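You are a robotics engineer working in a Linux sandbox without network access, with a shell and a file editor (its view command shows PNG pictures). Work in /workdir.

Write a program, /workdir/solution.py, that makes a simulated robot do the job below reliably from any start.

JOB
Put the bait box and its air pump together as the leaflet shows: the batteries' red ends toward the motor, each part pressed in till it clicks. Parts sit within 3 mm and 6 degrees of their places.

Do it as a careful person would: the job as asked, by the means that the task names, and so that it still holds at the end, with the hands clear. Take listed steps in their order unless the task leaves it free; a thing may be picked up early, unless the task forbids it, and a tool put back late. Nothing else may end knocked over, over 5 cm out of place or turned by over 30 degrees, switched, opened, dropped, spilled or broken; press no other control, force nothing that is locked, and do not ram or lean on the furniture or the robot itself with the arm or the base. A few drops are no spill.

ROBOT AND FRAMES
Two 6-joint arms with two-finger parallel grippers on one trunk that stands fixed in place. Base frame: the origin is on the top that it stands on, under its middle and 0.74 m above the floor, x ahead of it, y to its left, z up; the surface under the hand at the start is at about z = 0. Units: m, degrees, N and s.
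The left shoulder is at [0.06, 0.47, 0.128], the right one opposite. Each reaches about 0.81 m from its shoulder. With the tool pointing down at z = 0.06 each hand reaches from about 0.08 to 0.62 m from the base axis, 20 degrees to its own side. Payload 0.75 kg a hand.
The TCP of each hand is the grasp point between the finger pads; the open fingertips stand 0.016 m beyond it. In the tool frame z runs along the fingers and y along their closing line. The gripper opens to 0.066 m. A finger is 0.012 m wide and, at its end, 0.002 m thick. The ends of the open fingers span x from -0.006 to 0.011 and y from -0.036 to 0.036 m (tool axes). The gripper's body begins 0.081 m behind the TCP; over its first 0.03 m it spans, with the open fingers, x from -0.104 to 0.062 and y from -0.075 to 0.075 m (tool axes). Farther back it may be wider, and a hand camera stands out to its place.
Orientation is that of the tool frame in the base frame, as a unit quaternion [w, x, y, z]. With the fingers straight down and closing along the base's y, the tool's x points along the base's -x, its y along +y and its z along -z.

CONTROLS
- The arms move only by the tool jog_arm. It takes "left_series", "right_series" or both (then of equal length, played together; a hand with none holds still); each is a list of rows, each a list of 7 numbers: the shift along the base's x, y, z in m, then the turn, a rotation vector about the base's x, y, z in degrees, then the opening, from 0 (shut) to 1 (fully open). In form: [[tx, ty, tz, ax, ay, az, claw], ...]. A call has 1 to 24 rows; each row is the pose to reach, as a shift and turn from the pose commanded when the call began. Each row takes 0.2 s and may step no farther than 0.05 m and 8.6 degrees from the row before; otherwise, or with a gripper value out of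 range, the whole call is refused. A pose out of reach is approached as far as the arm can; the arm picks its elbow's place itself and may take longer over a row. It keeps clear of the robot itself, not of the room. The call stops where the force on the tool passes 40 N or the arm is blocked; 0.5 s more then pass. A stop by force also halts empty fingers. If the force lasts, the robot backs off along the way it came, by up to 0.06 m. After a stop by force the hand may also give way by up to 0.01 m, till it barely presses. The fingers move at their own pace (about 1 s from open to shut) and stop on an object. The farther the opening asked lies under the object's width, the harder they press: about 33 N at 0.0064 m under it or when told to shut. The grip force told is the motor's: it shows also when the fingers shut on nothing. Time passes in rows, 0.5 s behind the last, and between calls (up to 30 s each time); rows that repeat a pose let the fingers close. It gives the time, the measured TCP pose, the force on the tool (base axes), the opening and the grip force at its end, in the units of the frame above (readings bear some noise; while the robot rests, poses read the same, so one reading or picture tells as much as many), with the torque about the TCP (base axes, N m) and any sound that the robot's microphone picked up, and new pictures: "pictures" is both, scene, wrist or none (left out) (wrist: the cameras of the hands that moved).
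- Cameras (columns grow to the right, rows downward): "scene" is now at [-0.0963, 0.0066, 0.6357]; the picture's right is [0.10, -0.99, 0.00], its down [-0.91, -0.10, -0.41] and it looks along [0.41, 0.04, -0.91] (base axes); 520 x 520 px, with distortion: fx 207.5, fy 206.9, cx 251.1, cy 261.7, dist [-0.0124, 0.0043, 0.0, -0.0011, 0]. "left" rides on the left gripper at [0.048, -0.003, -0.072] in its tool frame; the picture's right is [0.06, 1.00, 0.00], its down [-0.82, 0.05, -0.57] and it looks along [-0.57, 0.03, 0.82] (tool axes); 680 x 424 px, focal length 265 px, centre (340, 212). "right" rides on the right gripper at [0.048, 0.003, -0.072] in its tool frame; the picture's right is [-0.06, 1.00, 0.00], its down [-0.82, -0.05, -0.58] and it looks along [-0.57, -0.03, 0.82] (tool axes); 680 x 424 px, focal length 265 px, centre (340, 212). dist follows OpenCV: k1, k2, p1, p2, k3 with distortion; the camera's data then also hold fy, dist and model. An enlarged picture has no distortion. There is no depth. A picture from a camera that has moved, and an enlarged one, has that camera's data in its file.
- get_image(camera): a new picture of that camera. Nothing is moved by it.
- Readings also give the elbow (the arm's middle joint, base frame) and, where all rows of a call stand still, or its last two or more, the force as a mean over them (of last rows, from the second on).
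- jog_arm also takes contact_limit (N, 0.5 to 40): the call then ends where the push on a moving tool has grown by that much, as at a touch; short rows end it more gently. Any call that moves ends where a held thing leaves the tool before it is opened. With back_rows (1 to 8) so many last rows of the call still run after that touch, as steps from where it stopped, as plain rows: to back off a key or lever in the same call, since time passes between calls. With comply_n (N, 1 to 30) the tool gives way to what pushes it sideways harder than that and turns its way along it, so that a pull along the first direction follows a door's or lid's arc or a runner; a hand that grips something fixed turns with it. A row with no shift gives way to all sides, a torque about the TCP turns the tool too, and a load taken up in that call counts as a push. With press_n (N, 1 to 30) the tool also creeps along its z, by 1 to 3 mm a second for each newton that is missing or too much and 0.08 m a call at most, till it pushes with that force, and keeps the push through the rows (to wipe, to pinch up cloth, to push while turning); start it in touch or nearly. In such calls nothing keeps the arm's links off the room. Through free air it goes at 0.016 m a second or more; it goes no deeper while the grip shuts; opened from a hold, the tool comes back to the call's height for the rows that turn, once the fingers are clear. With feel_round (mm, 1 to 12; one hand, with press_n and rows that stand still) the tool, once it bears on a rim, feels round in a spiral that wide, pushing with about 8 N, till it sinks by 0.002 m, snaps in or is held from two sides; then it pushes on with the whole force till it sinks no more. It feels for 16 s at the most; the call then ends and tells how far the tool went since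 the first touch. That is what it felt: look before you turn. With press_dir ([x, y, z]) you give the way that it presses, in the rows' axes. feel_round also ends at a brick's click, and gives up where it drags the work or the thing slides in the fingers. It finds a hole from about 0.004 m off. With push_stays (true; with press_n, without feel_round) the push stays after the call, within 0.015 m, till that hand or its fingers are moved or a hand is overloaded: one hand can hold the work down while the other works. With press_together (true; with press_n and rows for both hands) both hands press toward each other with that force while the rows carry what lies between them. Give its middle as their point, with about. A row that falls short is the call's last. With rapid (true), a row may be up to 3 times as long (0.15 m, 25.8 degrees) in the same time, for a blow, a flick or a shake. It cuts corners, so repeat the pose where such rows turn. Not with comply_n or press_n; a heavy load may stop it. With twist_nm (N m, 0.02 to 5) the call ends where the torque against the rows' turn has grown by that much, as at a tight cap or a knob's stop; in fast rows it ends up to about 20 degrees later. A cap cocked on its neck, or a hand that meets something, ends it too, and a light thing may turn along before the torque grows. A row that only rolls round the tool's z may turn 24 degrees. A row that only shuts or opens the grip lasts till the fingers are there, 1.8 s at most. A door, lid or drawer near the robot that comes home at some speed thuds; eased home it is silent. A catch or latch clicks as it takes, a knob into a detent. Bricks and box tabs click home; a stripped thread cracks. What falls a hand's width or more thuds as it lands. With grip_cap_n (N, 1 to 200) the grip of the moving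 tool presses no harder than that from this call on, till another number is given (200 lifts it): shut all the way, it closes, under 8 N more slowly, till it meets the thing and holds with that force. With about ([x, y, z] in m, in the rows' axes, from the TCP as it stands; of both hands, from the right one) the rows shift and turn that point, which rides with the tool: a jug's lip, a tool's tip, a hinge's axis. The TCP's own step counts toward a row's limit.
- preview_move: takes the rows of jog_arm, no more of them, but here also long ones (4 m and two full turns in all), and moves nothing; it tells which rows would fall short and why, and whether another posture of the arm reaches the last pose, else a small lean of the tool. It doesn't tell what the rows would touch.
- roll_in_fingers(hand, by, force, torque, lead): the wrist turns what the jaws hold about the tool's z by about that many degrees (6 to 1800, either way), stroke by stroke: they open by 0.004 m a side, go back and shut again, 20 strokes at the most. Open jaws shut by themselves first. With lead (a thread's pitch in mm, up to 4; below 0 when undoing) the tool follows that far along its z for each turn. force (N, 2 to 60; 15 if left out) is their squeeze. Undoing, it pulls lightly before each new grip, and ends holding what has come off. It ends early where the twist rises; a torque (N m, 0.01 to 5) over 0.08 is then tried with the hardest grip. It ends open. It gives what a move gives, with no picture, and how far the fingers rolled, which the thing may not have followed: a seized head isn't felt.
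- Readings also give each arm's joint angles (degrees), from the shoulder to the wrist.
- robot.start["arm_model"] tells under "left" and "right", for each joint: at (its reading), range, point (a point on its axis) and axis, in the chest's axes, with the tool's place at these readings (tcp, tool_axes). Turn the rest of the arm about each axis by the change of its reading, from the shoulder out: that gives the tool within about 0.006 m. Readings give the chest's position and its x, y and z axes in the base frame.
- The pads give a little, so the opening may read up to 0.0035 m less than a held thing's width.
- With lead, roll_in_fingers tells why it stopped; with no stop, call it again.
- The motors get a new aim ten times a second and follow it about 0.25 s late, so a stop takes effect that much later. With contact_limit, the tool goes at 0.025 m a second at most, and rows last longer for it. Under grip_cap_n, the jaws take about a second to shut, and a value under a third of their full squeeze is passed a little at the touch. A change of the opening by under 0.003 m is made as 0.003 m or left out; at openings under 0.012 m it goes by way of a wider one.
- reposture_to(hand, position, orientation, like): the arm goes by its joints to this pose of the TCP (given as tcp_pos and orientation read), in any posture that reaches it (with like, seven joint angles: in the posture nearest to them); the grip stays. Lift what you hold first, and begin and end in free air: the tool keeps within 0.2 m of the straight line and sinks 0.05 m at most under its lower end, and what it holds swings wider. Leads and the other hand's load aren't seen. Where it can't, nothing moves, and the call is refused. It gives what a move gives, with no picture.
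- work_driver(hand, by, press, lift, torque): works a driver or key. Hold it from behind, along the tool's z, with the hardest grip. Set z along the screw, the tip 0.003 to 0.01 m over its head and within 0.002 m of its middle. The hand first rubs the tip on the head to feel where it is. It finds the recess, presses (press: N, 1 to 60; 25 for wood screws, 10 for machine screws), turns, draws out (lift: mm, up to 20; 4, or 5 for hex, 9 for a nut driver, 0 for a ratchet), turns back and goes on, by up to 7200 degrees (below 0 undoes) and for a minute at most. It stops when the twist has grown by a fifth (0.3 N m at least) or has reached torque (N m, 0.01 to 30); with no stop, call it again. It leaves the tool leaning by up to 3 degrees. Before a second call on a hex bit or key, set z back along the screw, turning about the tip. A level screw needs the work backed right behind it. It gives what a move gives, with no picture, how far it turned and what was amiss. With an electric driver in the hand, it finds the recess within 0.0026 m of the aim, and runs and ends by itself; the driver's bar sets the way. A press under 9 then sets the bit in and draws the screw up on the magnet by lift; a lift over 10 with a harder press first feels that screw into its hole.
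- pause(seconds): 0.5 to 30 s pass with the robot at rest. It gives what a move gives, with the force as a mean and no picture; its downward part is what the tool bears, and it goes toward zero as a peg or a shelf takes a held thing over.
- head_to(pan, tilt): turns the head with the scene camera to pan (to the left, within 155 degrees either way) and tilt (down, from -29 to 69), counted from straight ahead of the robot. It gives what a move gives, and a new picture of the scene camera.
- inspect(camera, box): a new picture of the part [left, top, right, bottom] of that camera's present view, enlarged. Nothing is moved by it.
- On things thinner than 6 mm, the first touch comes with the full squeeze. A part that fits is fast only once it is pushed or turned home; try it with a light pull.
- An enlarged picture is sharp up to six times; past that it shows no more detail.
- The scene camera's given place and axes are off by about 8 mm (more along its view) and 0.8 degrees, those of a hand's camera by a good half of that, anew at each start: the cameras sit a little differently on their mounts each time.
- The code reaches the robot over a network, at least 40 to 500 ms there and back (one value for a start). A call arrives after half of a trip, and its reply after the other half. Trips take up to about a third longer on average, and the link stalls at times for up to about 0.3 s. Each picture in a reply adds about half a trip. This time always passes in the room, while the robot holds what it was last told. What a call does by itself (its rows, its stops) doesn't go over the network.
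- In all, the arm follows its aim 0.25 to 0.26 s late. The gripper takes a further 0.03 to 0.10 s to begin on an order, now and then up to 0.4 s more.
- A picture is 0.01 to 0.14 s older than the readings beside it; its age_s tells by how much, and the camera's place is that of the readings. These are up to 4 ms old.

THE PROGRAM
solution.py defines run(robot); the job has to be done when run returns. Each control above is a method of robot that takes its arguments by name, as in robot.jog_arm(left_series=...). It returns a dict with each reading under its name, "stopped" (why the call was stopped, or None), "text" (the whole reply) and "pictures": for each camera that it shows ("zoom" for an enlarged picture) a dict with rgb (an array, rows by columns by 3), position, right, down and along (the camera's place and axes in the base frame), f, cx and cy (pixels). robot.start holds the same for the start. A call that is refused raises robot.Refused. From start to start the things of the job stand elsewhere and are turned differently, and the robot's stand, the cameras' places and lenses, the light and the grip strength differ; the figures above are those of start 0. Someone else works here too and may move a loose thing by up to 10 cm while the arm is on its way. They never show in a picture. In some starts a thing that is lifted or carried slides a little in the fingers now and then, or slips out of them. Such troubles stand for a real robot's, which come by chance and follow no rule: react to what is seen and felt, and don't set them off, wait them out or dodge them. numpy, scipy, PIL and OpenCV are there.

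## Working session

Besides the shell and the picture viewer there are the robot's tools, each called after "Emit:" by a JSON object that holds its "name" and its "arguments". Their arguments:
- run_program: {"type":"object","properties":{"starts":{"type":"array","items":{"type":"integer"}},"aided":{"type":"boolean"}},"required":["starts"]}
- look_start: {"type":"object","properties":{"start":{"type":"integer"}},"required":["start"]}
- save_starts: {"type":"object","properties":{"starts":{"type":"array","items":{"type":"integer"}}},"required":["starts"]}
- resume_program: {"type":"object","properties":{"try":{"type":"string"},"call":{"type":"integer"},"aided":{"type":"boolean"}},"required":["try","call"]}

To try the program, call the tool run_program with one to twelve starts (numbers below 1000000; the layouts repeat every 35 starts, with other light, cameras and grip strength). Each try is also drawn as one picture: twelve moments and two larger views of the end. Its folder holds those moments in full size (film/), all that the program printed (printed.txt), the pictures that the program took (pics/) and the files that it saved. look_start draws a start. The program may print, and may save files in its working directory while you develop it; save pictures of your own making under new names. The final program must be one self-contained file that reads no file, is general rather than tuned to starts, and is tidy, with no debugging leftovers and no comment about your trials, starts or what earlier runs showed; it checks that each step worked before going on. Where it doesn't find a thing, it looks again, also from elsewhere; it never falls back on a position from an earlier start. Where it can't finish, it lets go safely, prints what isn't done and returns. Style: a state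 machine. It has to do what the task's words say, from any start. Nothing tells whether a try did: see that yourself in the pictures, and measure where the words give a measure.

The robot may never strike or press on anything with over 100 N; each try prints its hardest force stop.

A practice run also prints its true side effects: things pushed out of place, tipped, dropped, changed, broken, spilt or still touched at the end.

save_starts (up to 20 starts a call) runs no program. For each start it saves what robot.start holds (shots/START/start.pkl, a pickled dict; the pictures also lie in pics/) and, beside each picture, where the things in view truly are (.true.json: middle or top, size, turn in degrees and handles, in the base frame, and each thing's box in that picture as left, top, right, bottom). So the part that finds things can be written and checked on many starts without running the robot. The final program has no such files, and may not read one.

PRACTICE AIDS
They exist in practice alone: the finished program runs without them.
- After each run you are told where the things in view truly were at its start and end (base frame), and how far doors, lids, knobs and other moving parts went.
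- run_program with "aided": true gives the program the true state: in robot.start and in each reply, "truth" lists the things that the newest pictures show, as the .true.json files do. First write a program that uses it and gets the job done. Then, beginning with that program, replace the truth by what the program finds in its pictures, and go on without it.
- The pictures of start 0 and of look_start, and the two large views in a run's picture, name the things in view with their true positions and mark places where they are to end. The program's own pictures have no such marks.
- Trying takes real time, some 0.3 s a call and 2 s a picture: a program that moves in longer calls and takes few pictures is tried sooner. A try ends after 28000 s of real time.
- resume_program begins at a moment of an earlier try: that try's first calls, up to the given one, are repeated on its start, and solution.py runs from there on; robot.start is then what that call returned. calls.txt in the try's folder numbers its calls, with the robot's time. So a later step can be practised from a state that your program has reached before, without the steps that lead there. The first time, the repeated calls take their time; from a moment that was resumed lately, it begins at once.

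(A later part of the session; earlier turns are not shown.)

```bash
cd /workdir && cat src/f_arm.py src/g_plan.py src/i_cell.py
```

```text
# ---------------------------------------------------------------- the robot

OPEN = 0.066
SLACK = spread(0.7 * MM, 0.2 * DEG)
AS_LENGTH = np.array([1, 1, 1, 0.2, 0.2, 0.2])


class Trouble(Exception):
    """A step did not go as planned."""


def quaternion_pose(position, wxyz):
    return pose(position, Rotation.from_quat(np.roll(wxyz, -1)).as_matrix())


class Arm:
    """One arm with its gripper and camera. Goals are true poses; the belief turns them into readings."""

    def __init__(self, rig, side):
        self.rig, self.side, start = rig, side, rig.robot.start
        self.kinematics = Kinematics(start['arm_model'][side], np.array(start['chest position']))
        doubts = [spread(2.5 * MM, (0.4 + 0.6 * Z) * DEG)]
        doubts += [spread(0.3 * MM, (0.1 + offset * axis) * DEG)
                   for offset, axis in zip((0.6, 0.6, 3.5, 3.5, 3.5), Kinematics.AXES[1:])]
        self.joints = []
        for place, doubt in zip(self.kinematics.places, doubts):
            self.joints.append(Link(rig.belief, self.joints[-1] if self.joints else None, place, doubt))
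        self.tool = Link(rig.belief, self.joints[-1], pose(), SLACK)
        self.reading = quaternion_pose(self.read('tcp_pos'), self.read('orientation'))
        mount = inverse(self.reading) @ camera_frame(start['pictures'][side])
        self.camera = Link(rig.belief, self.tool, mount, spread(3.5 * MM, 0.5 * DEG))
        self.opening, self.load, self.angles = OPEN, None, None
        self.track()

    def read(self, name):
        return self.rig.readings[f'{self.side}_{name}']

    def track(self):
        """Follow the readings. What the joint errors don't explain is forgotten as the hand moves on."""
        reading = quaternion_pose(self.read('tcp_pos'), self.read('orientation'))
        memory = np.exp(-norm(difference(reading, self.reading) * AS_LENGTH) / 0.15)
        self.reading, self.angles = reading, self.kinematics.solve(reading)[0]
        for joint, axis, angle in zip(self.joints, Kinematics.AXES, self.angles):
            joint.motion = pose(axes=turn(axis * angle))
        self.tool.place = nudged(pose(), memory * difference(self.tool.place, pose()))
        self.tool.fade(memory)
        self.tool.loosen((1 - memory ** 2) * SLACK)

    def links_at(self, angles):
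        """The true frames of the links at these joint readings."""
        return chain([joint.place for joint in self.joints], angles)

    def reading_for(self, goal):
        reading = goal
        for _ in range(4):
            reading = reading @ inverse(self.links_at(self.kinematics.solve(reading)[0])[-1] @ self.tool.place) @ goal
        return reading

    def fingers(self, opening=None):
        opening = self.read('grip_width') if opening is None else opening
        return [Finger(side, opening) for side in (1, -1)]

    def bodies(self):
        """A rough model of the arm, for what it hides in a picture."""
        width = self.read('grip_width') / MM / 2
        fingers = [block(ROBOT, xs, (side * width, side * (width + thick)), zs) for side in (1, -1)
                   for xs, thick, zs in (((-8, 12), 7, (-4, 16)), ((-18, 18), 16, (-30, -4)), ((-28, 30), 27, (-76, -30)))]
        beam = [block(ROBOT, (-45, 45), (-45, 45), (-40, 335))]
        return [Body('hand', HAND + fingers, self.tool.frame), *(Body('arm', beam, self.joints[k].frame) for k in (1, 2))]

    def jog(self, readings, **options):
        """Pass through these readings; returns the last reply, which tells if the arm was stopped."""
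        origin = self.reading
        for first in range(0, len(readings), 24):
            part = readings[first:first + 24]
            rows = [[*map(float, difference(frame, origin) / (1, 1, 1, DEG, DEG, DEG)), self.opening / OPEN] for frame in part]
            reply, origin = self.rig.call('jog_arm', **{f'{self.side}_series': rows}, **options), part[-1]
            if reply['stopped']:
                break
        return reply

    def move(self, goal, pace=0.02, **options):
        """Go along a straight line."""
        step = difference(self.reading_for(goal), self.reading)
        count = int(max(norm(step[:3]) / pace, norm(step[3:]) / (5 * DEG))) + 1
        return self.jog([nudged(self.reading, step * (k + 1) / count) for k in range(count)], **options)

    def settle(self, goal, sideways=0.5 * MM, upright=3 * MM, angle=0.5 * DEG):
        """Work against the joints' friction till the hand is at the goal."""
        for _ in range(8):
            error = difference(goal, self.tool.frame)
            if norm(error[:2]) < sideways and abs(error[2]) < upright and norm(error[3:]) < angle:
                return True
            if self.move(goal)['stopped']:
                break
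        return False

    def grip(self, opening):
        self.opening = float(np.clip(opening, 0, OPEN))
        self.jog([self.reading])


class Rig:
    """The robot, its latest readings and the belief."""

    def __init__(self, robot):
        self.robot, self.readings, self.belief = robot, dict(robot.start), Belief()
        self.arms = [Arm(self, side) for side in ('left', 'right')]
        self.scene = Link(self.belief, None, pose(), spread(0, 0))
        self.sounds = []

    def call(self, control, **arguments):
        reply = getattr(self.robot, control)(**arguments)
        self.readings.update(reply)
        for arm in self.arms:
            arm.track()
        return reply

    def turn_head(self, pan, tilt):
        picture = self.call('head_to', pan=pan, tilt=tilt)['pictures']['scene']
        self.scene.hang(None, camera_frame(picture), spread(10 * MM, 0.8 * DEG))
        self.overview = View(picture, self.scene)

    def hand_view(self, arm):
        view = View(self.call('get_image', camera=arm.side)['pictures'][arm.side], arm.camera)
        view.robot = [body for other in self.arms if other is not arm for body in other.bodies()]
        for finger in arm.fingers():
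            for hull in finger.hulls:
                view.mask(carry(arm.tool.frame, hull))
        return view

    def scene_view(self, points, margin=8):
        """An enlarged scene picture that covers these points."""
        self.overview.frame = self.scene.frame
        pixels, size = self.overview.project(points)[0], self.overview.size
        half = np.clip(np.ptp(pixels, axis=0).max() / 2 + margin, size.min() / 12, size.min() / 2)
        centre = np.clip((pixels.min(0) + pixels.max(0)) / 2, half, size - half)
        box = [int(value) for value in np.r_[centre - half, centre + half]]
        view = View(self.call('inspect', camera='scene', box=box)['pictures']['zoom'], self.scene)
        view.robot = [body for arm in self.arms for body in arm.bodies()]
        return view

    def measure(self, link, body, view, others, share=0.6, length=0.035):
        """Fit a body that rides on a link to a view, and learn from the fit if it is a good one."""
        view.frame, pivot = view.camera.frame, body.frame[:3, 3]
        slopes = link.slopes(pivot) - view.camera.slopes(pivot)
        noise = spread(0.2 * MM, 0.12 * DEG)
        noise[:3, :3] += np.outer(pivot - view.eye, pivot - view.eye) * 0.005 ** 2
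        prior = np.linalg.inv(slopes @ self.belief.covariance @ slopes.T + noise)
        result = fit([body], body.frame, prior, [view], others)
        if result.good(share, length):
            self.belief.correct(slopes, prior, difference(result.frame, body.frame), result.evidence)
            view.frame = view.camera.frame
        return result


# ---------------------------------------------------------------- holds and seats, in mm

PAD = np.array([3, 0, 8]) * MM
STAND_OFF = pose(-0.07 * Z)
LEANS = (0, 15, -15, 30, -30, 42, -42)
HAND_POINTS = Body('hand', HAND).shell(0.02)


def hand_balls(opening):
    """Centres and radii of balls that cover the hand, in the tool's frame."""
    fingers = np.vstack([Finger(side, opening).shell() for side in (1, -1)])
    return np.vstack([np.c_[fingers, np.zeros(len(fingers))], np.c_[HAND_POINTS, np.full(len(HAND_POINTS), 0.006)]])


@dataclass(eq=False)
class Hold:
    """The tool's pose in a part's frame, and the width of what lies between the fingers."""
    frame: np.ndarray
    width: float

    @property
    def opening(self):
        return min(self.width + 0.02, OPEN)


def holds(pad, closing, width, leans=LEANS, towards=-Z):
    """Holds with the pads at a point, leaned about the closing line, with the hand either way round."""
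    result = []
    for lean, side in itertools.product(leans, (1, -1)):
        fingers = turn(lean * DEG * closing) @ towards
        axes = np.c_[np.cross(side * closing, fingers), side * closing, fingers]
        result.append(Hold(pose(np.array(pad) * MM - axes @ PAD, axes), width * MM))
    return result


def seats(x, y, z, yaws=(0,)):
    return np.array([pose(np.array([x, y, z]) * MM, turn(yaw * DEG * Z)) for yaw in yaws])


HOLDS = {
    'box': holds((0, 66, 70), Y, 8) + holds((0, -66, 70), Y, 8),
    'lid': holds((10, -14, 26), X, 12),
    'pump': holds((54, 0, 28), Y, 40) + holds((61, 11, 41), X, 42, (-33, -39, -45, -51, -57))
            + holds((48, 8, 22), Z, 44, (0, 20, -20), towards=-Y),
    'battery': holds((0, 0, 0), Y, 26) + holds((0, 0, 0), X, 50),
    'cover': holds((0, 0, 20), Y, 40),
    'pipe': holds((0, 58, 132), X, 12),
    'plug': [hold for yaw in range(0, 180, 30) for hold in holds((0, 0, 22), turn(yaw * DEG * Z) @ X, 21.5, LEANS[:5])],
}
SEATS = {
    'lid': ('box', [seats(0, 0, 78, (0, 180))]),
    'pump': ('lid', [seats(0, 38, 14)]),
    'battery': ('pump', [seats(5.6, 0, 23), seats(-49.6, 0, 23)]),
    'cover': ('pump', [seats(-22, 0, 10, (0, 180))]),
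    'pipe': ('lid', [seats(61, -28, -57)]),
    'plug': ('lid', [seats(-52, -26, 6, range(0, 360, 30))]),
}
RESTS = {'pump': [pose(), pose(0.02 * Z, turn(90 * DEG * X))], 'battery': [pose(0.013 * Z)], 'pipe': []}
LIFT_OUT = {'pipe': 0.075}
LIFT_IN = {'pipe': 0.085}
LIFT = 0.045
RELAY = 2.0


# ---------------------------------------------------------------- planning

def clearance(points, radii, bodies, table=True):
    """The least gap that balls around the points of each row leave to the table and to the bodies."""
    flat = points.reshape(-1, 3)
    gaps = flat[:, 2].copy() if table else np.full(len(flat), 0.1)
    for body in bodies:
        size = max(solid.radius + norm(solid.frame[:3, 3]) for solid in body.solids)
        near = norm(flat - body.frame[:3, 3]) < size + 0.08
        if near.any():
            gaps[near] = np.minimum(gaps[near], body.distance(flat[near]))
    return (gaps.reshape(points.shape[:-1]) - radii).min(-1)


def arm_clearance(arm, tools, balls, bodies):
    """The gap that the forearm, and balls that ride on the tool, leave at each tool pose."""
    elbows, wrists = arm.kinematics.forearm(tools)
    forearm = np.stack([elbows + share * (wrists - elbows) for share in np.linspace(0.4, 1, 5)], -2)
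    points = balls[..., :3] @ np.swapaxes(tools[..., :3, :3], -1, -2) + tools[..., None, :3, 3]
    return np.minimum(clearance(points, balls[..., 3], bodies), clearance(forearm, 0.045, bodies))


def strain(arm, tools):
    """How awkward these tool poses are for an arm; infinite where it can't take them."""
    angles, spare = arm.kinematics.solve(tools)
    low, high = arm.kinematics.limits.T
    room = np.minimum(angles - low, high - angles) / DEG - (5, 5, 0, 14, 9, 14)
    lean = np.arccos(np.clip(-tools[..., 2, 2], -1, 1)) / DEG
    cost = (lean / 35) ** 2 + (np.maximum(0.07 - spare, 0) / 0.035) ** 2 + (angles[..., 3] / (70 * DEG)) ** 2
    cost += (np.maximum(1 - room / 12, 0) ** 2).sum(-1) + (np.maximum(40 - angles[..., 4] / DEG, 0) / 15) ** 2
    able = (spare > 0.012) & (room > 0).all(-1) & (angles[..., 4] > 15 * DEG) & (np.abs(angles[..., 3]) < 100 * DEG)
    return np.where(able & (lean < 62) & (np.abs(tools[..., 2, 1]) < 0.35), cost, np.inf)


def effort(arms, name, frames, lift=LIFT, bodies=()):
    """The cost of taking or setting down a part, indexed by arm, by the part's pose and by hold.

    It covers the hand in touch, standing off and lifted, and how near it comes to any bodies given.
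    """
    tools = np.array(frames)[:, None] @ np.array([hold.frame for hold in HOLDS[name]])
    stations = np.array([tools, tools @ STAND_OFF, pose(lift * Z) @ tools])
    costs = np.array([strain(arm, stations).max(0) for arm in arms])
    for arm, table in zip(arms, costs) if bodies else ():
        able = np.nonzero(np.isfinite(table))
        if len(able[0]):
            balls = np.array([hand_balls(hold.opening) for hold in HOLDS[name]])[able[1]]
            gaps = arm_clearance(arm, stations[:, able[0], able[1]], balls, bodies).min(0)
            table[able] += np.where(gaps > 0.001, (np.maximum(0.012 - gaps, 0) / 0.008) ** 2, np.inf)
    return costs


@dataclass
class Transfer:
    """One arm carries a part to a goal in one hold."""
    cost: float = np.inf
    arm: Arm = None
    hold: Hold = None
    goal: np.ndarray = None


def cheapest(arms, name, costs, goals):
    a, g, h = np.unravel_index(costs.argmin(), costs.shape)
    return Transfer(costs[a, g, h], arms[a], HOLDS[name][h], goals[g]) if np.isfinite(costs.min()) else Transfer()


def free_places(name, bodies, xs, ys, yaws):
    """Resting poses of a part on a grid that leave a gap to all bodies, and a cost for narrow gaps."""
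    frames = np.array([pose((x, y, 0), turn(yaw * DEG * Z)) @ rest
                       for x, y, yaw, rest in itertools.product(xs, ys, yaws, RESTS.get(name, [pose()]))]).reshape(-1, 4, 4)
    shell = Body(name, SHAPES[name]).shell(0.03)
    gaps = clearance(shell @ np.swapaxes(frames[:, :3, :3], 1, 2) + frames[:, None, :3, 3], 0, bodies, table=False)
    return frames[gaps > 0.015], (np.maximum(0.06 - gaps[gaps > 0.015], 0) / 0.025) ** 2


def next_transfer(arms, name, source, goals, bodies):
    """The transfer that brings a part to one of its goals or, if that is easier, to a place on the way."""
    take = effort(arms, name, [source], LIFT_OUT.get(name, LIFT), bodies)
    put = effort(arms, name, goals, LIFT_IN.get(name, LIFT), bodies)
    best = cheapest(arms, name, take + put, goals)
    if best.cost < take.min() + put.min() + RELAY + 1:
        return best
    places, tolls = free_places(name, bodies, np.arange(0.12, 0.46, 0.05), np.arange(-0.33, 0.34, 0.055), range(0, 360, 30))
    if not len(places):
        return best
    there, finish = effort(arms, name, places), put.min(1, keepdims=True)
    remaining = (there + finish).min((0, 2)) + tolls + RELAY
    finish = np.minimum(finish, (there + remaining[:, None]).min(1, keepdims=True) + 2 * RELAY)
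    costs = (there + take).min((0, 2)) + (there + finish).min((0, 2)) + tolls + RELAY
    for tried, k in enumerate(np.argsort(costs)[:80]):
        if costs[k] >= best.cost or (tried > 20 and best.arm):
            break
        stop = effort(arms, name, places[k:k + 1], LIFT, bodies)
        relay = cheapest(arms, name, take + stop + (stop + finish).min() + tolls[k] + RELAY, places[k:k + 1])
        best = min(best, relay, key=lambda transfer: transfer.cost)
    return best


def outlook(arms, lids, sources):
    """For each pose that the lid might end in, the cost of bringing the parts there from their sources."""
    total = np.zeros(len(lids))
    for name, source in sources:
        parent, choices = SEATS[name]
        on_lid = {'box': inverse(choices[0][0]), 'lid': pose(), 'pump': SEATS['pump'][1][0][0]}[parent]
        take = effort(arms, name, [source], LIFT_OUT.get(name, LIFT))
        put = np.min([effort(arms, name, lids @ on_lid @ seat, LIFT_IN.get(name, LIFT))
                      for seat in choices[0][:1 if name == 'lid' else 2]], 0)
        by_relay = put.min((0, 2)) + RELAY + 2 if RESTS.get(name, True) else np.inf
        total += np.minimum(np.minimum((take + put).min((0, 2)), by_relay), 50)
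        if name not in ('lid', 'pipe'):
            grip = carry(source, HOLDS[name][0].frame[:3, 3])
            local = np.einsum('kji,kj->ki', lids[:, :3, :3], grip - lids[:, :3, 3])
            total += (np.maximum(0.11 - SHAPES['box'][0].distance(local * (1, 1, 0)), 0) / 0.035) ** 2
    return total


def best_site(arms, box, sources, bodies):
    """Where the box should stand for the work: a transfer, which has no arm if it can stay, and the lid's seat."""
    places, tolls = free_places('box', bodies, np.arange(0.15, 0.33, 0.025), np.arange(-0.15, 0.11, 0.025), range(0, 180, 15))
    places, tolls = np.concatenate([[box], places]), np.r_[0, tolls + 3 + 4 * norm(places[:, :3, 3] - box[:3, 3])]
    lid_seats = SEATS['lid'][1][0]
    costs = np.array([tolls + outlook(arms, places @ seat, sources) for seat in lid_seats])
    take = effort(arms, 'box', [box], LIFT, bodies)
    for side, k in zip(*np.unravel_index(np.argsort(costs, axis=None), costs.shape)):
        if k == 0:
            return Transfer(0, goal=box), lid_seats[side]
        goals = places[k] @ seats(0, 0, 0, (0, 180))
        transfer = cheapest(arms, 'box', take + effort(arms, 'box', goals, LIFT, bodies), goals)
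        if transfer.cost < 5:
            return transfer, inverse(transfer.goal) @ places[k] @ lid_seats[side]


def spaced(arm, corners):
    """Postures along straight lines in joint space, about one row of a jog apart."""
    postures = []
    for first, last in zip(corners, corners[1:]):
        tools = [arm.links_at(first + share * (last - first))[-1] for share in np.linspace(0, 1, 9)]
        steps = np.array([difference(after, before) for before, after in zip(tools, tools[1:])])
        count = int(8 * max(norm(steps[:, :3]).max() / 0.03, norm(steps[:, 3:]).max() / (6.5 * DEG)) + 0.98)
        postures += [first + (last - first) * (k + 1) / count for k in range(count)]
    return postures or [corners[-1]]


def route(arm, goal, bodies):
    """Postures that bring the tool to the goal, lifting from the shoulder as far as it takes to keep clear."""
    balls = hand_balls(arm.read('grip_width'))
    if arm.load:
        balls = np.vstack([balls, np.pad(arm.load.body.at(arm.load.place).shell(), ((0, 0), (0, 1)))])
    ends = arm.angles, arm.kinematics.solve(arm.reading_for(goal))[0]
    end_gaps = arm_clearance(arm, np.array([arm.tool.frame, goal]), balls, bodies)
    low, high = arm.kinematics.limits.T
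    best, best_slack = None, -np.inf
    for lifts in sorted(itertools.product((0, 8, 18, 32), repeat=2), key=sum):
        above = [np.clip(end + lift * DEG * np.array([0, -1, 0, 0, 1, 0]), low + 0.03, high - 0.03) for end, lift in zip(ends, lifts)]
        postures = spaced(arm, [ends[0], *above, ends[1]])
        rows = np.arange(len(postures))
        need = np.minimum(0.03, np.minimum(end_gaps[0] + 0.005 * rows, end_gaps[1] + 0.005 * rows[::-1]))
        slack = (arm_clearance(arm, np.array([arm.links_at(angles)[-1] for angles in postures]), balls, bodies) - need).min()
        if slack > best_slack:
            best, best_slack = postures, slack
        if slack > -0.002:
            break
    return best


# ---------------------------------------------------------------- skills

ON_TABLE = spread((3 * MM, 3 * MM, 0.2 * MM), (0.15 * DEG, 0.15 * DEG, 3 * DEG))
JOSTLED = spread((1.5 * MM, 1.5 * MM, 0), (0, 0, 1 * DEG))
IN_HAND = spread(2 * MM, 2.5 * DEG)
SURVEY = (((0.26, 0.30, 0.27), -50), ((0.28, 0.17, 0.25), -100), ((0.36, 0.25, 0.26), -10))


class Cell:
    """The things on the table, and what the robot can do with them."""

    def __init__(self, robot):
        self.rig = Rig(robot)
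        names = 'box lid pump cover plug battery battery pipe stand leaflet'.split()
        self.things = [Thing(self.rig.belief, name) for name in names]

    def named(self, name):
        return [thing for thing in self.things if thing.name == name]

    def bodies(self, *left_out):
        return [thing.body for thing in self.things if thing.found and thing not in left_out] + FIXTURES

    def study(self, view):
        """Fit each known thing to a view; returns the fits by thing."""
        return {thing: self.rig.measure(thing, thing.body, view, self.bodies(thing))
                for thing in self.things if thing.found and thing.name not in ('stand', 'leaflet')}

    def look(self, arm):
        return self.study(self.rig.hand_view(arm))

    def look_from_above(self, *things):
        return self.study(self.rig.scene_view(np.vstack([thing.body.shell() for thing in things])))

    def travel(self, arm, goal):
        postures = route(arm, goal, self.bodies(arm.load))
        reply = arm.jog([chain(arm.kinematics.places, angles)[-1] for angles in postures])
        if reply['stopped']:
            raise Trouble(f'the {arm.side} arm was stopped: {reply["stopped"]}')

    def station(self, arm, position, yaw):
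        """A pose given for the left arm, or its mirror image for the right one."""
        side = np.sign(arm.kinematics.shoulder[1])
        return pose(np.array(position) * (1, side, 1), pointing(side * yaw * DEG))

    def park(self, arm):
        self.travel(arm, self.station(arm, (0.30, 0.47, 0.28), 0))

    def calibrate(self, arm):
        """Learn where the hand's camera sits from the fingertips, and the joints' errors from the things."""
        for position, yaw in SURVEY:
            self.travel(arm, self.station(arm, position, yaw))
            view = self.rig.hand_view(arm)
            mask, view.masked = view.masked, 0 * view.masked
            self.rig.measure(arm.tool, Body('fingers', arm.fingers(), arm.tool.frame), view, [], share=0.8)
            view.masked = mask
            self.study(view)
```

```bash
cd /workdir && cat ex/hook.py ex/e7.py ex/r1.py ex/dev.py ex/plan_test.py ex/plan_test2.py; python3 lay.py; ls runs runs/010*; ls v
```

```text
# ===== development hooks
import pickle, time
np.set_printoptions(precision=2, suppress=True, linewidth=220)
U = np.r_[[MM] * 3, [DEG] * 3]
NAMES = {'bait box': 'box', 'bait box lid': 'lid', 'air pump': 'pump', 'battery': 'battery', 'battery cover': 'cover', 'air pipe': 'pipe', 'hatch plug': 'plug'}
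DEV = dict(n=0, calls=0, truth=None)
def rest(name, t):
    c = np.array(t['centre']); R = turn(t['yaw'] * DEG * Z)
    if name == 'pump': R = R @ turn(90 * DEG * X); return pose(c - R @ [0, 0, 0.0275], R)
    if name == 'battery': return pose(c, R)
    if name == 'pipe': R = R @ turn(-3 * DEG * X); return pose(c - R @ [0, 0.0325, 0.07], R)
    return pose(c * [1, 1, 0], R)
def overlay(view, bodies, others=()):
    im = view.rgb.copy()
    for b in bodies:
        e = visible_edges(view, [b], [o for o in [*bodies, *others] if o is not b])
        if len(e.points) == 0: continue
        pix, out, sc = e.projected(); off, s = e.candidates(5)
        ok = ((np.abs(off) < 2.2 * np.hypot(.5, .2 * MM * sc)[:, None]) & (s > .15)).any(1)
        for p, k in zip(pix, ok): cv2.circle(im, tuple(np.rint(p * 8).astype(int)), 8, (0, 255, 255) if k else (255, 0, 255), -1, cv2.LINE_AA, 3)
    return im
_study = Cell.study
def study(self, view, *a, **k):
    before = {t: inverse(view.camera.frame) @ t.frame for t in self.things}
    fits = _study(self, view, *a, **k); DEV['n'] += 1
    view.frame = view.camera.frame
    cam = next((a.side for a in self.rig.arms if a.camera is view.camera), 'scene')
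    print('  look %d %s:' % (DEV['n'], cam), '; '.join('%s %.2f/%d d%.1f,%.1f' % (t.name[:4], f.share, f.length / MM, *(lambda d: (norm(d[:3]) / MM, norm(d[3:]) / DEG))(difference(inverse(view.camera.frame) @ t.frame, before[t]))) for t, f in fits.items() if f.length > 0.01))
    shown = [t for t in self.things if t.found]
    cv2.imwrite('o%03d.jpg' % DEV['n'], overlay(view, [t.body for t in shown])[..., ::-1], [1, 92])
    pickle.dump(dict(rgb=view.rgb, focal=view.focal, centre=view.centre, frame=view.frame, masked=view.masked, cam=cam, things=[(t.name, t.frame) for t in shown],
                     tools={a.side: (a.tool.frame, a.read('grip_width')) for a in self.rig.arms}, robot=[(b.name, b.frame) for b in view.robot]), open('o%03d.pkl' % DEV['n'], 'wb'))
    return fits
Cell.study = study
_call = Rig.call
def call(self, control, **arguments):
    reply = _call(self, control, **arguments); DEV['calls'] += 1
    if reply.get('truth'): DEV['truth'] = reply['truth']
    extra = {k: v for k, v in reply.items() if k not in self.robot.start and k not in ('truth',) and 'allow a turn' not in k and 'mean force' not in k}
    opts = {k: v for k, v in arguments.items() if not k.endswith('_series') and k not in ('camera', 'box')}
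    if control == 'jog_arm' and (extra or reply['stopped'] or opts):
        side = 'left' if 'left_series' in arguments else 'right'
        print('  call %d t%.0f' % (DEV['calls'], reply['clock']), opts, 'stopped:', reply['stopped'], extra, 'F', reply[side + '_force'], 'w', reply[side + '_grip_width'])
    return reply
Rig.call = call
_settle = Arm.settle
def settle(self, goal, *a, **k):
    n = DEV['calls']; e0 = difference(self.tool.frame, goal) / U; r = _settle(self, goal, *a, **k)
    print('  settle', r, DEV['calls'] - n, e0.round(1), '->', (difference(self.tool.frame, goal) / U).round(1)); return r
Arm.settle = settle
def aided_init(cell, truth):
    free = list(cell.things)
    for t in truth:
        R = turn(t['yaw'] * DEG * Z); c = np.array(t['centre']) * [1, 1, 0]
        if t['name'] in NAMES: name = NAMES[t['name']]; f = rest(name, t)
        elif t['name'] == 'parts stand': name, f = 'stand', pose(c + R @ [.05, 0, 0], R)
        elif 'leaflet' in t['name']: name, f = 'leaflet', pose(c - R @ [0, .096, 0], R)
        else: continue
        thing = next(x for x in free if x.name == name); free.remove(thing)
        thing.hang(None, f, ON_TABLE + (spread(1 * MM, 2 * DEG) if name == 'pipe' else 0)); thing.found = True

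def take(cell, thing, tr):
    arm, hold = tr.arm, tr.hold
    print('TAKE', thing.name, arm.side, 'cost %.1f' % tr.cost, 'call', DEV['calls'], (thing.frame @ hold.frame)[:3, 2])
    cell.travel(arm, thing.frame @ hold.frame @ STAND_OFF); cell.look(arm)
    arm.grip(hold.width + 0.024)
    arm.move(thing.frame @ hold.frame @ pose(-0.028 * Z)); cell.look(arm)
    arm.settle(thing.frame @ hold.frame @ pose(-0.02 * Z), sideways=1 * MM, angle=1 * DEG)
    arm.settle(thing.frame @ hold.frame, sideways=1 * MM, upright=1.5 * MM, angle=1 * DEG)
    arm.grip(0); print('  width', arm.read('grip_width'), arm.read('gripper_force'), arm.read('force'))
    thing.hang(arm.tool, inverse(arm.tool.frame) @ thing.frame, IN_HAND); arm.load = thing
    arm.move(shifted(arm.tool.frame, LIFT_OUT.get(thing.name, LIFT) * Z)); cell.look(arm)
    print('  in hand', difference(thing.place, inverse(hold.frame)) / U, arm.read('grip_width'), arm.read('force'))
def let_go(cell, arm, tr, parent, cov):
    thing = arm.load; f = thing.frame
    arm.grip(tr.hold.width + 0.016); arm.load = None
    thing.hang(parent, inverse(parent.frame) @ f if parent else f, cov)
    arm.move(arm.tool.frame @ STAND_OFF); arm.grip(OPEN); cell.look(arm)
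def put(cell, thing, tr):
    arm = tr.arm; tool = lambda rise: shifted(tr.goal, rise * Z) @ inverse(thing.place)
    cell.travel(arm, tool(LIFT)); cell.look(arm); cell.look_from_above(thing)
    arm.settle(tool(0.012), sideways=2 * MM, angle=1 * DEG)
    r = arm.move(tool(-0.012), pace=0.003, contact_limit=8); print('  down', difference(thing.frame, tr.goal) / U, r['text'][:300])
    let_go(cell, arm, tr, None, ON_TABLE + spread(2 * MM, 2 * DEG))
    print('  put', difference(thing.frame, tr.goal) / U)
def insert(cell, thing, tr, parent, entries, force=15):
    arm = tr.arm; seat = inverse(parent.frame) @ tr.goal; box = cell.things[0]
    tool = lambda rise: shifted(parent.frame @ seat, rise * Z) @ inverse(thing.place)
    off = lambda: difference(inverse(parent.frame) @ thing.frame, seat) / U
    print('INSERT', thing.name, 'call', DEV['calls'])
    cell.travel(arm, tool(LIFT_IN.get(thing.name, LIFT) + 0.005)); cell.look(arm); cell.look_from_above(thing, box)
    for entry in entries:
        arm.settle(tool(entry * MM + 0.012), sideways=1 * MM); cell.look(arm); cell.look_from_above(thing, box)
        arm.settle(tool(entry * MM + 0.005), upright=2 * MM); print('  above', off())
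    r = arm.move(tool(0), pace=0.004, contact_limit=12); print('  down', off())
    for f in (8, 16, 28):
        r = arm.jog([arm.reading] * 6, press_n=f, press_dir=[0, 0, -1]); print('  pressed', f, off())
        if 'click' in r['text']: print(r['text']); break
    box.loosen(JOSTLED); thing.loosen(IN_HAND); cell.look(arm); print('  seen', off())
    let_go(cell, arm, tr, parent, spread(1.5 * MM, 1.5 * DEG)); print('  left', off())
def start(robot):
    cell = Cell(robot); rig = cell.rig
    for arm in rig.arms: cell.park(arm)
    rig.turn_head(0, 58); aided_init(cell, DEV['truth'])
    cell.look_from_above(*cell.things[:2]); cell.look_from_above(cell.things[0], cell.things[2], *cell.named('pipe'))
    for arm in rig.arms: cell.calibrate(arm); cell.park(arm)
    for arm in rig.arms: print(arm.side, [round(float(turn_vector(j.place[:3, :3]) @ a / DEG), 1) for j, a in zip(arm.joints, Kinematics.AXES)])
    return cell
def run(robot):
    cell = start(robot); rig = cell.rig; box, lid = cell.things[:2]
    tr = best_transfer(rig.arms, 'box', box.frame, [pose((0.19, 0, 0), turn(y * DEG * Z)) for y in (0, 180)], cell.bodies(box))
    take(cell, box, tr); put(cell, box, tr); cell.park(tr.arm)
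    tr = best_transfer(rig.arms, 'lid', lid.frame, [box.frame @ s for s in seats(0, 0, 78, (0, 180))], cell.bodies(lid))
    take(cell, lid, tr); insert(cell, lid, tr, box, [7]); cell.park(tr.arm); cell.look_from_above(box, lid)
    print([t for t in DEV['truth'] if 'box' in t['name']], box.frame[:3, 3] / MM, lid.frame[:3, 3] / MM)
import pickle,json,time,glob,sys,os
os.chdir('/workdir')
for f in sorted(glob.glob('src/[a-z]_*.py')): exec(compile(open(f).read(),f,'exec'))
_d=open('ex/dims.py').read(); exec(_d[_d.index('def rest'):_d.index('P0.update')]); exec(open('ex/opt.py').read())
np.set_printoptions(precision=2,suppress=True,linewidth=200)
U=np.r_[[MM]*3,[DEG]*3]
def toolof(st,h):
    q=st[h+'_orientation']; return pose(st[h+'_tcp_pos'],Rotation.from_quat([*q[1:],q[0]]).as_matrix())
def finger_mask(v,tool,w):
    m=np.zeros(v.rgb.shape[:2],np.uint8)
    for s in (1,-1):
        for h in Finger(s,w).hulls:
            cv2.fillConvexPoly(m,cv2.convexHull(np.clip(v.project(carry(tool,h))[0],-9e3,9e3).astype(np.int32)),1)
    return cv2.dilate(m,np.ones((7,7),np.uint8))>0

def information(a,b): return np.linalg.inv(spread(a,b))
exec(open('/workdir/ex/dev.py').read())
class Fake:
    def __init__(s,st): s.start=st
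def world(s):
    st=pickle.load(open(f'shots/{s}/start.pkl','rb')); T=json.load(open(f'shots/{s}/pics/000_scene.true.json'))['things']
    B=[]
    for t in T:
        if t['name'] in NAMES: B.append(Body(NAMES[t['name']],SHAPES[NAMES[t['name']]],rest(NAMES[t['name']],t)))
        if t['name']=='parts stand': R=turn(t['yaw']*DEG*Z); B.append(Body('stand',SHAPES['stand'],pose(np.array(t['centre'])*[1,1,0]+R@[.05,0,0],R)))
        if 'leaflet' in t['name']: R=turn(t['yaw']*DEG*Z); B.append(Body('leaflet',SHAPES['leaflet'],pose(np.array(t['centre'])*[1,1,0]-R@[0,.096,0],R)))
    return Rig(Fake(st)),B
if __name__=='__main__':
  for s in range(25):
    rig,B=world(s); box=[b for b in B if b.name=='box'][0]; out=[]; t0=time.time()
    for yaw in (0,180):
        lid=box.frame@seats(0,0,78,(yaw,))[0]; pump=lid@seats(0,38,14)[0]
        G={'lid':[[lid]],'pump':[[pump]],'battery':[[pump@seats(x,0,23)[0]] for x in (-49.6,5.6)],'cover':[[pump@f for f in seats(-22,0,10,(0,180))]],'pipe':[[lid@seats(61,-28,-57)[0]]],'plug':[[lid@f for f in seats(-52,-26,6,range(0,360,30))]]}
        W=list(B); row=[]
        for name in G:
            for b,goals in zip([b for b in B if b.name==name],G[name]):
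                W.remove(b); r=best_transfer(rig.arms,name,b.frame,goals,W+FIXTURES); W.append(b.at(goals[0]))
                row.append('%s %s%4.1f'%(name[:3],r.arm.side[0] if r.arm else '-',r.cost))
        out.append(' '.join(row))
    print('%2d'%s,' | '.join(out),'%.1f'%(time.time()-t0))
__name__='x'; exec(open('/workdir/ex/plan_test.py').read())
for s in range(int(sys.argv[1]),25,2):
    rig,B=world(s); box=[b for b in B if b.name=='box'][0]; t0=time.time()
    W=[b for b in B if b is not box]
    tr,seat=best_site(rig.arms,box.frame,[(b.name,b.frame) for b in B if b.name in SEATS],W+FIXTURES); t1=time.time()-t0
    W.append(box.at(tr.goal)); F={'box':tr.goal}; lid=tr.goal@seat
    row=['%s'%(tr.arm.side[0] if tr.arm else '-'),'(%.2f,%.2f,%4d)'%(*lid[:2,3],heading(lid)/DEG)]
    for name,(par,choices) in SEATS.items():
        for b,ss in zip([b for b in B if b.name==name],choices):
            goals=[lid] if name=='lid' else [F[par]@x for x in ss]
            W.remove(b); src=b.frame; tag=''
            for i in range(4):
                r=next_transfer(rig.arms,name,src,goals,W+FIXTURES); tag+=r.arm.side[0] if r.arm else '-'
                if i==0: c=r.cost
                if not r.arm or any(r.goal is g for g in goals): break
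                src=r.goal
            W.append(b.at(goals[0])); F[name]=goals[0]; row.append('%s %-3s%4.1f'%(name[:3],tag,c))
    print('%2d'%s,' '.join(row),'%.1f %.1f'%(t1,time.time()-t0),flush=True)
0 [0.3949, 0.4696, 0.2032] [0.2918, -0.4403, 0.3692] [6.0, 65.7] [0.0, -0.0002, 0.128] [1.0, 0.0004, 0.0] [-0.0963  0.0066  0.6357] 207.5
     box 0.191,0.009,0.043 y-178 t0; lid 0.264,0.240,0.019 y-22 t0; pump 0.132,-0.223,0.020 y55 t90; batt 0.365,0.028,0.013 y72 t0; batt 0.313,-0.291,0.013 y130 t43; cove 0.503,0.295,0.017 y-48 t0; pipe 0.464,-0.286,0.077 y-91 t3; plug 0.448,-0.051,0.015 y121 t0; stan 0.430,-0.235,0.025 y-91 t0
1 [0.2879, 0.0113, 0.2402] [0.2761, -0.3147, 0.3572] [1.9, 68.7] [-0.0, 0.0001, 0.128] [1.0, 0.0, 0.0] [-0.1003  0.002   0.6325] 222.1
     box 0.268,0.050,0.043 y169 t0; lid 0.135,0.281,0.019 y13 t0; pump 0.106,-0.173,0.020 y136 t90; batt 0.266,-0.082,0.013 y-34 t0; batt 0.336,-0.116,0.013 y-77 t0; cove 0.354,0.352,0.017 y32 t0; pipe 0.316,-0.303,0.077 y-75 t3; plug 0.093,-0.019,0.015 y103 t0; leaf 0.532,0.021,0.133 y-88 t0; stan 0.269,-0.263,0.025 y-75 t0
2 [0.287, 0.0294, 0.2403] [0.3092, -0.2816, 0.2956] [13.2, 64.5] [-0.0002, -0.0, 0.1281] [1.0, 0.0004, 0.0] [-0.096  0.015  0.637] 225.1
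     box 0.255,0.043,0.043 y-123 t0; lid 0.276,0.313,0.019 y39 t0; pump 0.189,-0.204,0.020 y-88 t90; batt 0.462,-0.261,0.013 y-22 t0; batt 0.420,-0.035,0.013 y109 t0; cove 0.479,0.332,0.017 y2 t0; pipe 0.361,-0.230,0.077 y-92 t3; plug 0.467,0.220,0.015 y-70 t0; stan 0.328,-0.178,0.025 y-92 t0; leaf 0.645,0.032,0.133 y-88 t0
3 [0.3499, 0.0435, 0.2399] [0.305, -0.1774, 0.2861] [10.2, 61.3] [0.0, 0.0001, 0.128] [1.0, 0.0, 0.0] [-0.0909  0.0123  0.6409] 250.8
     box 0.171,0.145,0.043 y15 t0; lid 0.316,0.411,0.019 y131 t0; pump 0.144,-0.232,0.020 y-109 t90; batt 0.156,-0.020,0.013 y73 t0; batt 0.374,-0.072,0.013 y9 t0; cove 0.364,0.202,0.017 y-25 t0; pipe 0.364,-0.225,0.077 y-71 t3; plug 0.282,-0.007,0.015 y77 t0; leaf 0.554,0.000,0.133 y-91 t0; stan 0.314,-0.189,0.025 y-71 t0
4 [0.3465, 0.0655, 0.2406] [0.3557, -0.3454, 0.2425] [5.1, 62.9] [-0.0001, -0.0, 0.1279] [1.0, 0.0, 0.0] [-0.0922  0.0061  0.639 ] 225.3
     box 0.320,0.063,0.043 y24 t0; lid 0.245,0.298,0.019 y-97 t0; pump 0.218,-0.190,0.020 y-35 t90; batt 0.226,-0.341,0.013 y131 t0; batt 0.372,-0.099,0.013 y-106 t0; cove 0.464,0.266,0.017 y-169 t0; pipe 0.435,-0.303,0.077 y-93 t3; plug 0.598,0.268,0.015 y-170 t0; stan 0.403,-0.251,0.025 y-93 t0; leaf 0.579,-0.015,0.133 y-90 t0
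5 [0.29, 0.0048, 0.2403] [0.325, -0.2624, 0.2639] [2.1, 61.0] [-0.0, -0.0001, 0.1279] [1.0, 0.0, 0.0] [-0.0895  0.0025  0.6412] 257.4
     box 0.305,-0.041,0.043 y-4 t0; lid 0.137,0.200,0.019 y-108 t0; pump 0.082,-0.161,0.020 y29 t90; batt 0.230,-0.219,0.013 y111 t0; batt 0.467,-0.093,0.013 y-175 t0; cove 0.575,0.292,0.017 y36 t0; pipe 0.406,-0.307,0.077 y-107 t3; plug 0.340,0.162,0.015 y-15 t0; stan 0.386,-0.249,0.025 y-107 t0; leaf 0.633,-0.066,0.133 y-94 t0
6 [0.3398, 0.0933, 0.2406] [0.2811, -0.2143, 0.3007] [9.5, 51.3] [0.0002, 0.0, 0.1281] [1.0, 0.0, 0.0] [-0.0788  0.0136  0.6543] 267.5
     box 0.337,0.016,0.043 y85 t0; lid 0.221,0.273,0.019 y147 t0; pump 0.239,-0.216,0.020 y-170 t90; batt 0.152,-0.109,0.013 y-89 t0; batt 0.499,0.144,0.013 y-4 t0; cove 0.442,0.437,0.017 y144 t0; pipe 0.466,-0.261,0.077 y-69 t3; plug 0.419,0.248,0.015 y85 t0; stan 0.414,-0.227,0.025 y-69 t0; leaf 0.649,0.040,0.133 y-90 t0
7 [0.2867, 0.0283, 0.2405] [0.3511, -0.2244, 0.242] [7.0, 55.6] [0.0, -0.0, 0.128] [1.0, 0.0, 0.0] [-0.0832  0.0094  0.6482] 270.6
     box 0.293,-0.008,0.043 y-88 t0; lid 0.278,0.303,0.019 y94 t0; pump 0.172,-0.208,0.020 y23 t90; batt 0.164,-0.015,0.013 y-55 t0; batt 0.466,0.051,0.013 y44 t0; cove 0.459,0.198,0.017 y-175 t0; pipe 0.407,-0.238,0.077 y-62 t3; plug 0.492,-0.029,0.015 y76 t0; stan 0.353,-0.211,0.025 y-62 t0; leaf 0.650,0.039,0.133 y-92 t0
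8 [0.3968, 0.4706, 0.3018] [0.3452, -0.4056, 0.3082] [1.5, 58.1] [-0.0, -0.0, 0.128] [1.0, 0.0004, 0.0] [-0.0858  0.0019  0.6448] 263.7
     box 0.217,-0.062,0.043 y144 t0; lid 0.207,0.217,0.019 y-23 t0; pump 0.211,-0.273,0.020 y171 t90; batt 0.498,-0.137,0.013 y-27 t0; batt 0.439,-0.065,0.013 y-156 t0; cove 0.521,0.218,0.017 y175 t0; pipe 0.444,-0.351,0.077 y-96 t3; plug 0.461,0.090,0.015 y-83 t0; stan 0.414,-0.297,0.025 y-96 t0
9 [0.287, 0.0262, 0.2405] [0.3032, -0.2882, 0.2984] [1.4, 53.1] [0.0, -0.0, 0.1281] [1.0, 0.0004, 0.0] [-0.0798  0.002   0.6516] 204.8
     box 0.214,0.046,0.043 y163 t0; lid 0.569,0.378,0.019 y8 t0; pump 0.219,-0.122,0.020 y-162 t90; batt 0.285,-0.405,0.013 y4 t0; batt 0.455,-0.084,0.013 y-51 t0; cove 0.430,0.052,0.017 y77 t0; pipe 0.415,-0.288,0.077 y-108 t3; plug 0.324,0.187,0.015 y175 t0; stan 0.396,-0.229,0.025 y-108 t0; leaf 0.649,0.040,0.133 y-90 t0
10 [0.2878, 0.0161, 0.2397] [0.2847, -0.3066, 0.3568] [-0.8, 57.8] [-0.0001, -0.0001, 0.128] [1.0, 0.0, 0.0] [-0.0853 -0.0011  0.6454] 264.6
     box 0.175,-0.002,0.043 y-86 t0; lid 0.396,0.105,0.019 y78 t0; pump 0.123,-0.225,0.020 y54 t90; batt 0.373,-0.325,0.013 y-98 t0; batt 0.404,-0.242,0.013 y159 t0; cove 0.513,0.267,0.017 y175 t0; pipe 0.468,-0.168,0.077 y-80 t3; plug 0.401,0.404,0.015 y164 t0; stan 0.424,-0.125,0.025 y-80 t0; leaf 0.636,0.003,0.133 y-87 t0
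11 [0.395, 0.471, 0.2031] [0.312, -0.2791, 0.3272] [2.7, 61.2] [0.0001, -0.0, 0.1279] [1.0, 0.0004, 0.0] [-0.0898  0.0034  0.641 ] 204.2
     box 0.203,0.109,0.043 y-18 t0; lid 0.477,0.460,0.019 y153 t0; pump 0.174,-0.336,0.020 y142 t90; batt 0.134,-0.063,0.013 y-78 t0; batt 0.315,-0.082,0.013 y-157 t0; cove 0.421,0.174,0.017 y41 t0; pipe 0.393,-0.296,0.077 y-112 t3; plug 0.357,0.286,0.015 y-121 t0; stan 0.380,-0.236,0.025 y-112 t0
12 [0.2882, 0.0134, 0.243] [0.2604, -0.3278, 0.3561] [9.8, 55.7] [-0.0, 0.0001, 0.128] [1.0, 0.0004, 0.0] [-0.0839  0.0132  0.6481] 207.5
     box 0.222,0.022,0.043 y-7 t0; lid 0.176,0.257,0.019 y66 t0; pump 0.220,-0.244,0.020 y85 t90; batt 0.391,-0.121,0.013 y171 t0; batt 0.251,-0.107,0.013 y32 t0; cove 0.411,0.128,0.017 y-152 t0; pipe 0.449,-0.294,0.077 y-71 t3; plug 0.430,-0.041,0.015 y75 t0; stan 0.399,-0.258,0.025 y-71 t0; leaf 0.649,0.040,0.133 y-90 t0
13 [0.3424, 0.0824, 0.2401] [0.3321, -0.2513, 0.2428] [1.3, 62.7] [-0.0001, -0.0, 0.1281] [1.0, 0.0, 0.0] [-0.0917  0.0015  0.6392] 260.2
     box 0.193,0.001,0.043 y0 t0; lid 0.254,0.228,0.019 y74 t0; pump 0.152,-0.161,0.020 y-21 t90; batt 0.257,-0.288,0.013 y-48 t0; batt 0.338,0.029,0.013 y175 t0; cove 0.445,-0.017,0.017 y141 t0; pipe 0.455,-0.206,0.077 y-79 t3; plug 0.425,0.120,0.015 y111 t0; stan 0.411,-0.163,0.025 y-79 t0; leaf 0.649,0.040,0.133 y-90 t0
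14 [0.3463, 0.0648, 0.2406] [0.39, -0.2874, 0.2423] [3.8, 57.8] [-0.0002, 0.0001, 0.1281] [1.0, 0.0004, 0.0] [-0.0855  0.0049  0.6452] 224.8
     box 0.197,0.097,0.043 y160 t0; lid 0.269,0.344,0.019 y-12 t0; pump 0.320,-0.350,0.020 y47 t90; batt 0.415,-0.225,0.013 y65 t0; batt 0.406,0.026,0.013 y-89 t0; cove 0.504,0.321,0.017 y173 t0; pipe 0.324,-0.172,0.077 y-64 t3; plug 0.408,0.143,0.015 y74 t0; stan 0.270,-0.143,0.025 y-63 t0; leaf 0.655,0.020,0.133 y-89 t0
15 [0.3965, 0.471, 0.2769] [0.3408, -0.3547, 0.2814] [4.1, 58.6] [-0.0001, 0.0001, 0.1281] [1.0, 0.0004, 0.0] [-0.0865  0.0053  0.6442] 237.7
     box 0.296,0.001,0.043 y-90 t0; lid 0.306,0.269,0.019 y-167 t0; pump 0.111,-0.232,0.020 y-93 t90; batt 0.556,-0.247,0.013 y127 t0; batt 0.123,-0.046,0.013 y-150 t0; cove 0.417,0.472,0.017 y140 t0; pipe 0.353,-0.244,0.077 y-76 t3; plug 0.485,-0.123,0.015 y35 t0; stan 0.307,-0.204,0.025 y-76 t0
16 [0.3969, 0.4709, 0.3037] [0.3738, -0.4472, 0.3091] [-8.1, 59.0] [0.0001, -0.0001, 0.128] [1.0, 0.0004, 0.0] [-0.0875 -0.0103  0.6438] 220.0
     box 0.396,-0.079,0.043 y74 t0; lid 0.263,0.214,0.019 y3 t0; pump 0.064,-0.159,0.020 y-9 t90; batt 0.570,-0.304,0.013 y175 t0; batt 0.262,-0.215,0.013 y-82 t0; cove 0.530,0.297,0.017 y73 t0; pipe 0.377,-0.379,0.077 y-108 t3; plug 0.187,-0.020,0.015 y141 t0; stan 0.359,-0.320,0.025 y-108 t0
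17 [0.3956, 0.4714, 0.2034] [0.2579, -0.329, 0.3697] [5.6, 68.3] [0.0001, -0.0, 0.1281] [1.0, 0.0, 0.0] [-0.0999  0.0059  0.6329] 250.7
     box 0.178,-0.010,0.043 y94 t0; lid 0.201,0.293,0.019 y76 t0; pump 0.415,-0.120,0.020 y126 t90; batt 0.065,-0.207,0.013 y161 t0; batt 0.322,-0.371,0.013 y47 t0; cove 0.379,0.093,0.017 y21 t0; pipe 0.307,-0.287,0.077 y-104 t3; plug 0.357,0.267,0.015 y167 t0; stan 0.285,-0.230,0.025 y-104 t0
18 [0.3476, 0.0572, 0.2399] [0.3632, -0.2836, 0.2423] [-3.3, 57.4] [-0.0001, -0.0001, 0.1279] [1.0, 0.0004, 0.0] [-0.0849 -0.0044  0.6458] 229.0
     box 0.321,0.013,0.043 y-99 t0; lid 0.300,0.276,0.019 y88 t0; pump 0.116,-0.253,0.020 y92 t90; batt 0.466,-0.027,0.013 y132 t0; batt 0.157,0.023,0.013 y-42 t0; cove 0.465,0.319,0.017 y117 t0; pipe 0.451,-0.277,0.077 y-104 t3; plug 0.457,0.203,0.015 y148 t0; stan 0.429,-0.220,0.025 y-104 t0; leaf 0.630,-0.007,0.133 y-87 t0
19 [0.3948, 0.4698, 0.2032] [0.3021, -0.3563, 0.3544] [5.0, 64.1] [0.0001, -0.0001, 0.128] [1.0, 0.0004, 0.0] [-0.0938  0.0057  0.6376] 269.6
     box 0.356,0.068,0.043 y-9 t0; lid 0.084,0.188,0.019 y-39 t0; pump 0.083,-0.264,0.020 y41 t90; batt 0.360,-0.360,0.013 y165 t0; batt 0.218,-0.241,0.013 y-155 t0; cove 0.293,0.431,0.017 y-122 t0; pipe 0.415,-0.223,0.077 y-62 t3; plug 0.421,0.241,0.015 y-50 t0; stan 0.360,-0.195,0.025 y-62 t0
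20 [0.3006, 0.4701, 0.3247] [0.2781, -0.3913, 0.3369] [-1.1, 67.2] [0.0002, 0.0001, 0.1279] [1.0, 0.0004, 0.0] [-0.0981 -0.0012  0.634 ] 282.4
     box 0.249,0.003,0.043 y-178 t0; lid 0.069,0.232,0.019 y104 t0; pump 0.217,-0.326,0.020 y-1 t90; batt 0.084,-0.012,0.013 y-112 t0; batt 0.252,-0.434,0.013 y-156 t0; cove 0.278,0.163,0.017 y68 t0; pipe 0.366,-0.257,0.077 y-117 t3; plug 0.426,0.073,0.015 y-157 t0; stan 0.357,-0.196,0.025 y-117 t0
21 [0.2882, 0.0074, 0.2385] [0.3146, -0.3205, 0.3369] [1.4, 56.2] [-0.0001, -0.0001, 0.1281] [1.0, 0.0, 0.0] [-0.0833  0.0019  0.6475] 215.0
     box 0.324,-0.001,0.043 y-12 t0; lid 0.219,0.270,0.019 y-88 t0; pump 0.129,-0.159,0.020 y74 t90; batt 0.131,-0.299,0.013 y170 t0; batt 0.332,-0.388,0.013 y-75 t0; cove 0.430,0.327,0.017 y-125 t0; pipe 0.479,-0.221,0.077 y-58 t3; plug 0.490,0.138,0.015 y-107 t0; stan 0.423,-0.197,0.025 y-58 t0; leaf 0.649,-0.060,0.133 y-90 t0
22 [0.3468, 0.0657, 0.2403] [0.3502, -0.2269, 0.2419] [6.5, 63.4] [0.0001, 0.0001, 0.128] [1.0, 0.0, 0.0] [-0.0931  0.0077  0.6384] 267.5
     box 0.247,0.100,0.043 y169 t0; lid 0.250,0.326,0.019 y-61 t0; pump 0.125,-0.159,0.020 y84 t90; batt 0.230,-0.082,0.013 y145 t0; batt 0.313,-0.036,0.013 y17 t0; cove 0.449,0.355,0.017 y-132 t0; pipe 0.399,-0.306,0.077 y-116 t3; plug 0.413,0.120,0.015 y23 t0; stan 0.389,-0.246,0.025 y-116 t0; leaf 0.584,0.007,0.133 y-90 t0
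23 [0.397, 0.471, 0.2962] [0.3498, -0.487, 0.3023] [-2.1, 63.7] [0.0001, -0.0001, 0.1282] [1.0, 0.0004, 0.0] [-0.0914 -0.0026  0.6344] 269.1
     box 0.235,-0.065,0.043 y165 t0; lid 0.177,0.214,0.019 y120 t0; pump 0.106,-0.214,0.020 y-180 t90; batt 0.331,-0.257,0.017 y104 t10; batt 0.449,-0.175,0.013 y-75 t0; cove 0.378,0.255,0.017 y-131 t0; pipe 0.423,-0.391,0.077 y-83 t3; plug 0.364,0.109,0.015 y66 t0; stan 0.382,-0.345,0.025 y-83 t0
24 [0.3391, 0.0966, 0.2409] [0.3047, -0.1773, 0.242] [8.9, 59.8] [0.0001, 0.0001, 0.128] [1.0, 0.0004, 0.0] [-0.0887  0.0111  0.6427] 272.2
     box 0.267,0.043,0.043 y28 t0; lid 0.253,0.303,0.019 y-175 t0; pump 0.139,-0.143,0.020 y105 t90; batt 0.447,-0.201,0.013 y-111 t0; batt 0.474,-0.044,0.013 y150 t0; cove 0.530,0.382,0.017 y-66 t0; pipe 0.371,-0.213,0.077 y-91 t3; plug 0.445,0.103,0.015 y-39 t0; stan 0.336,-0.162,0.025 y-91 t0; leaf 0.652,0.022,0.133 y-91 t0
runs:
001_start0
004_start0
005_start0
006_start0
007_start0
007_start13
007_start20
008_start0
008_start13
009_start0
010_start24

runs/010_start24:
calls.txt
film
film.png
o001.jpg
o001.pkl
o002.jpg
o002.pkl
o003.jpg
o003.pkl
o004.jpg
o004.pkl
o005.jpg
o005.pkl
o006.jpg
o006.pkl
o007.jpg
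o007.pkl
o008.jpg
o008.pkl
o009.jpg
o009.pkl
o010.jpg
o010.pkl
o011.jpg
o011.pkl
o012.jpg
o012.pkl
o013.jpg
o013.pkl
o014.jpg
o014.pkl
o015.jpg
o015.pkl
o016.jpg
o016.pkl
o017.jpg
o017.pkl
o018.jpg
o018.pkl
o019.jpg
o019.pkl
o020.jpg
o020.pkl
o021.jpg
o021.pkl
o022.jpg
o022.pkl
o023.jpg
o023.pkl
o024.jpg
o024.pkl
pics
printed.txt
solution.py
a.png
b.png
cols.png
```

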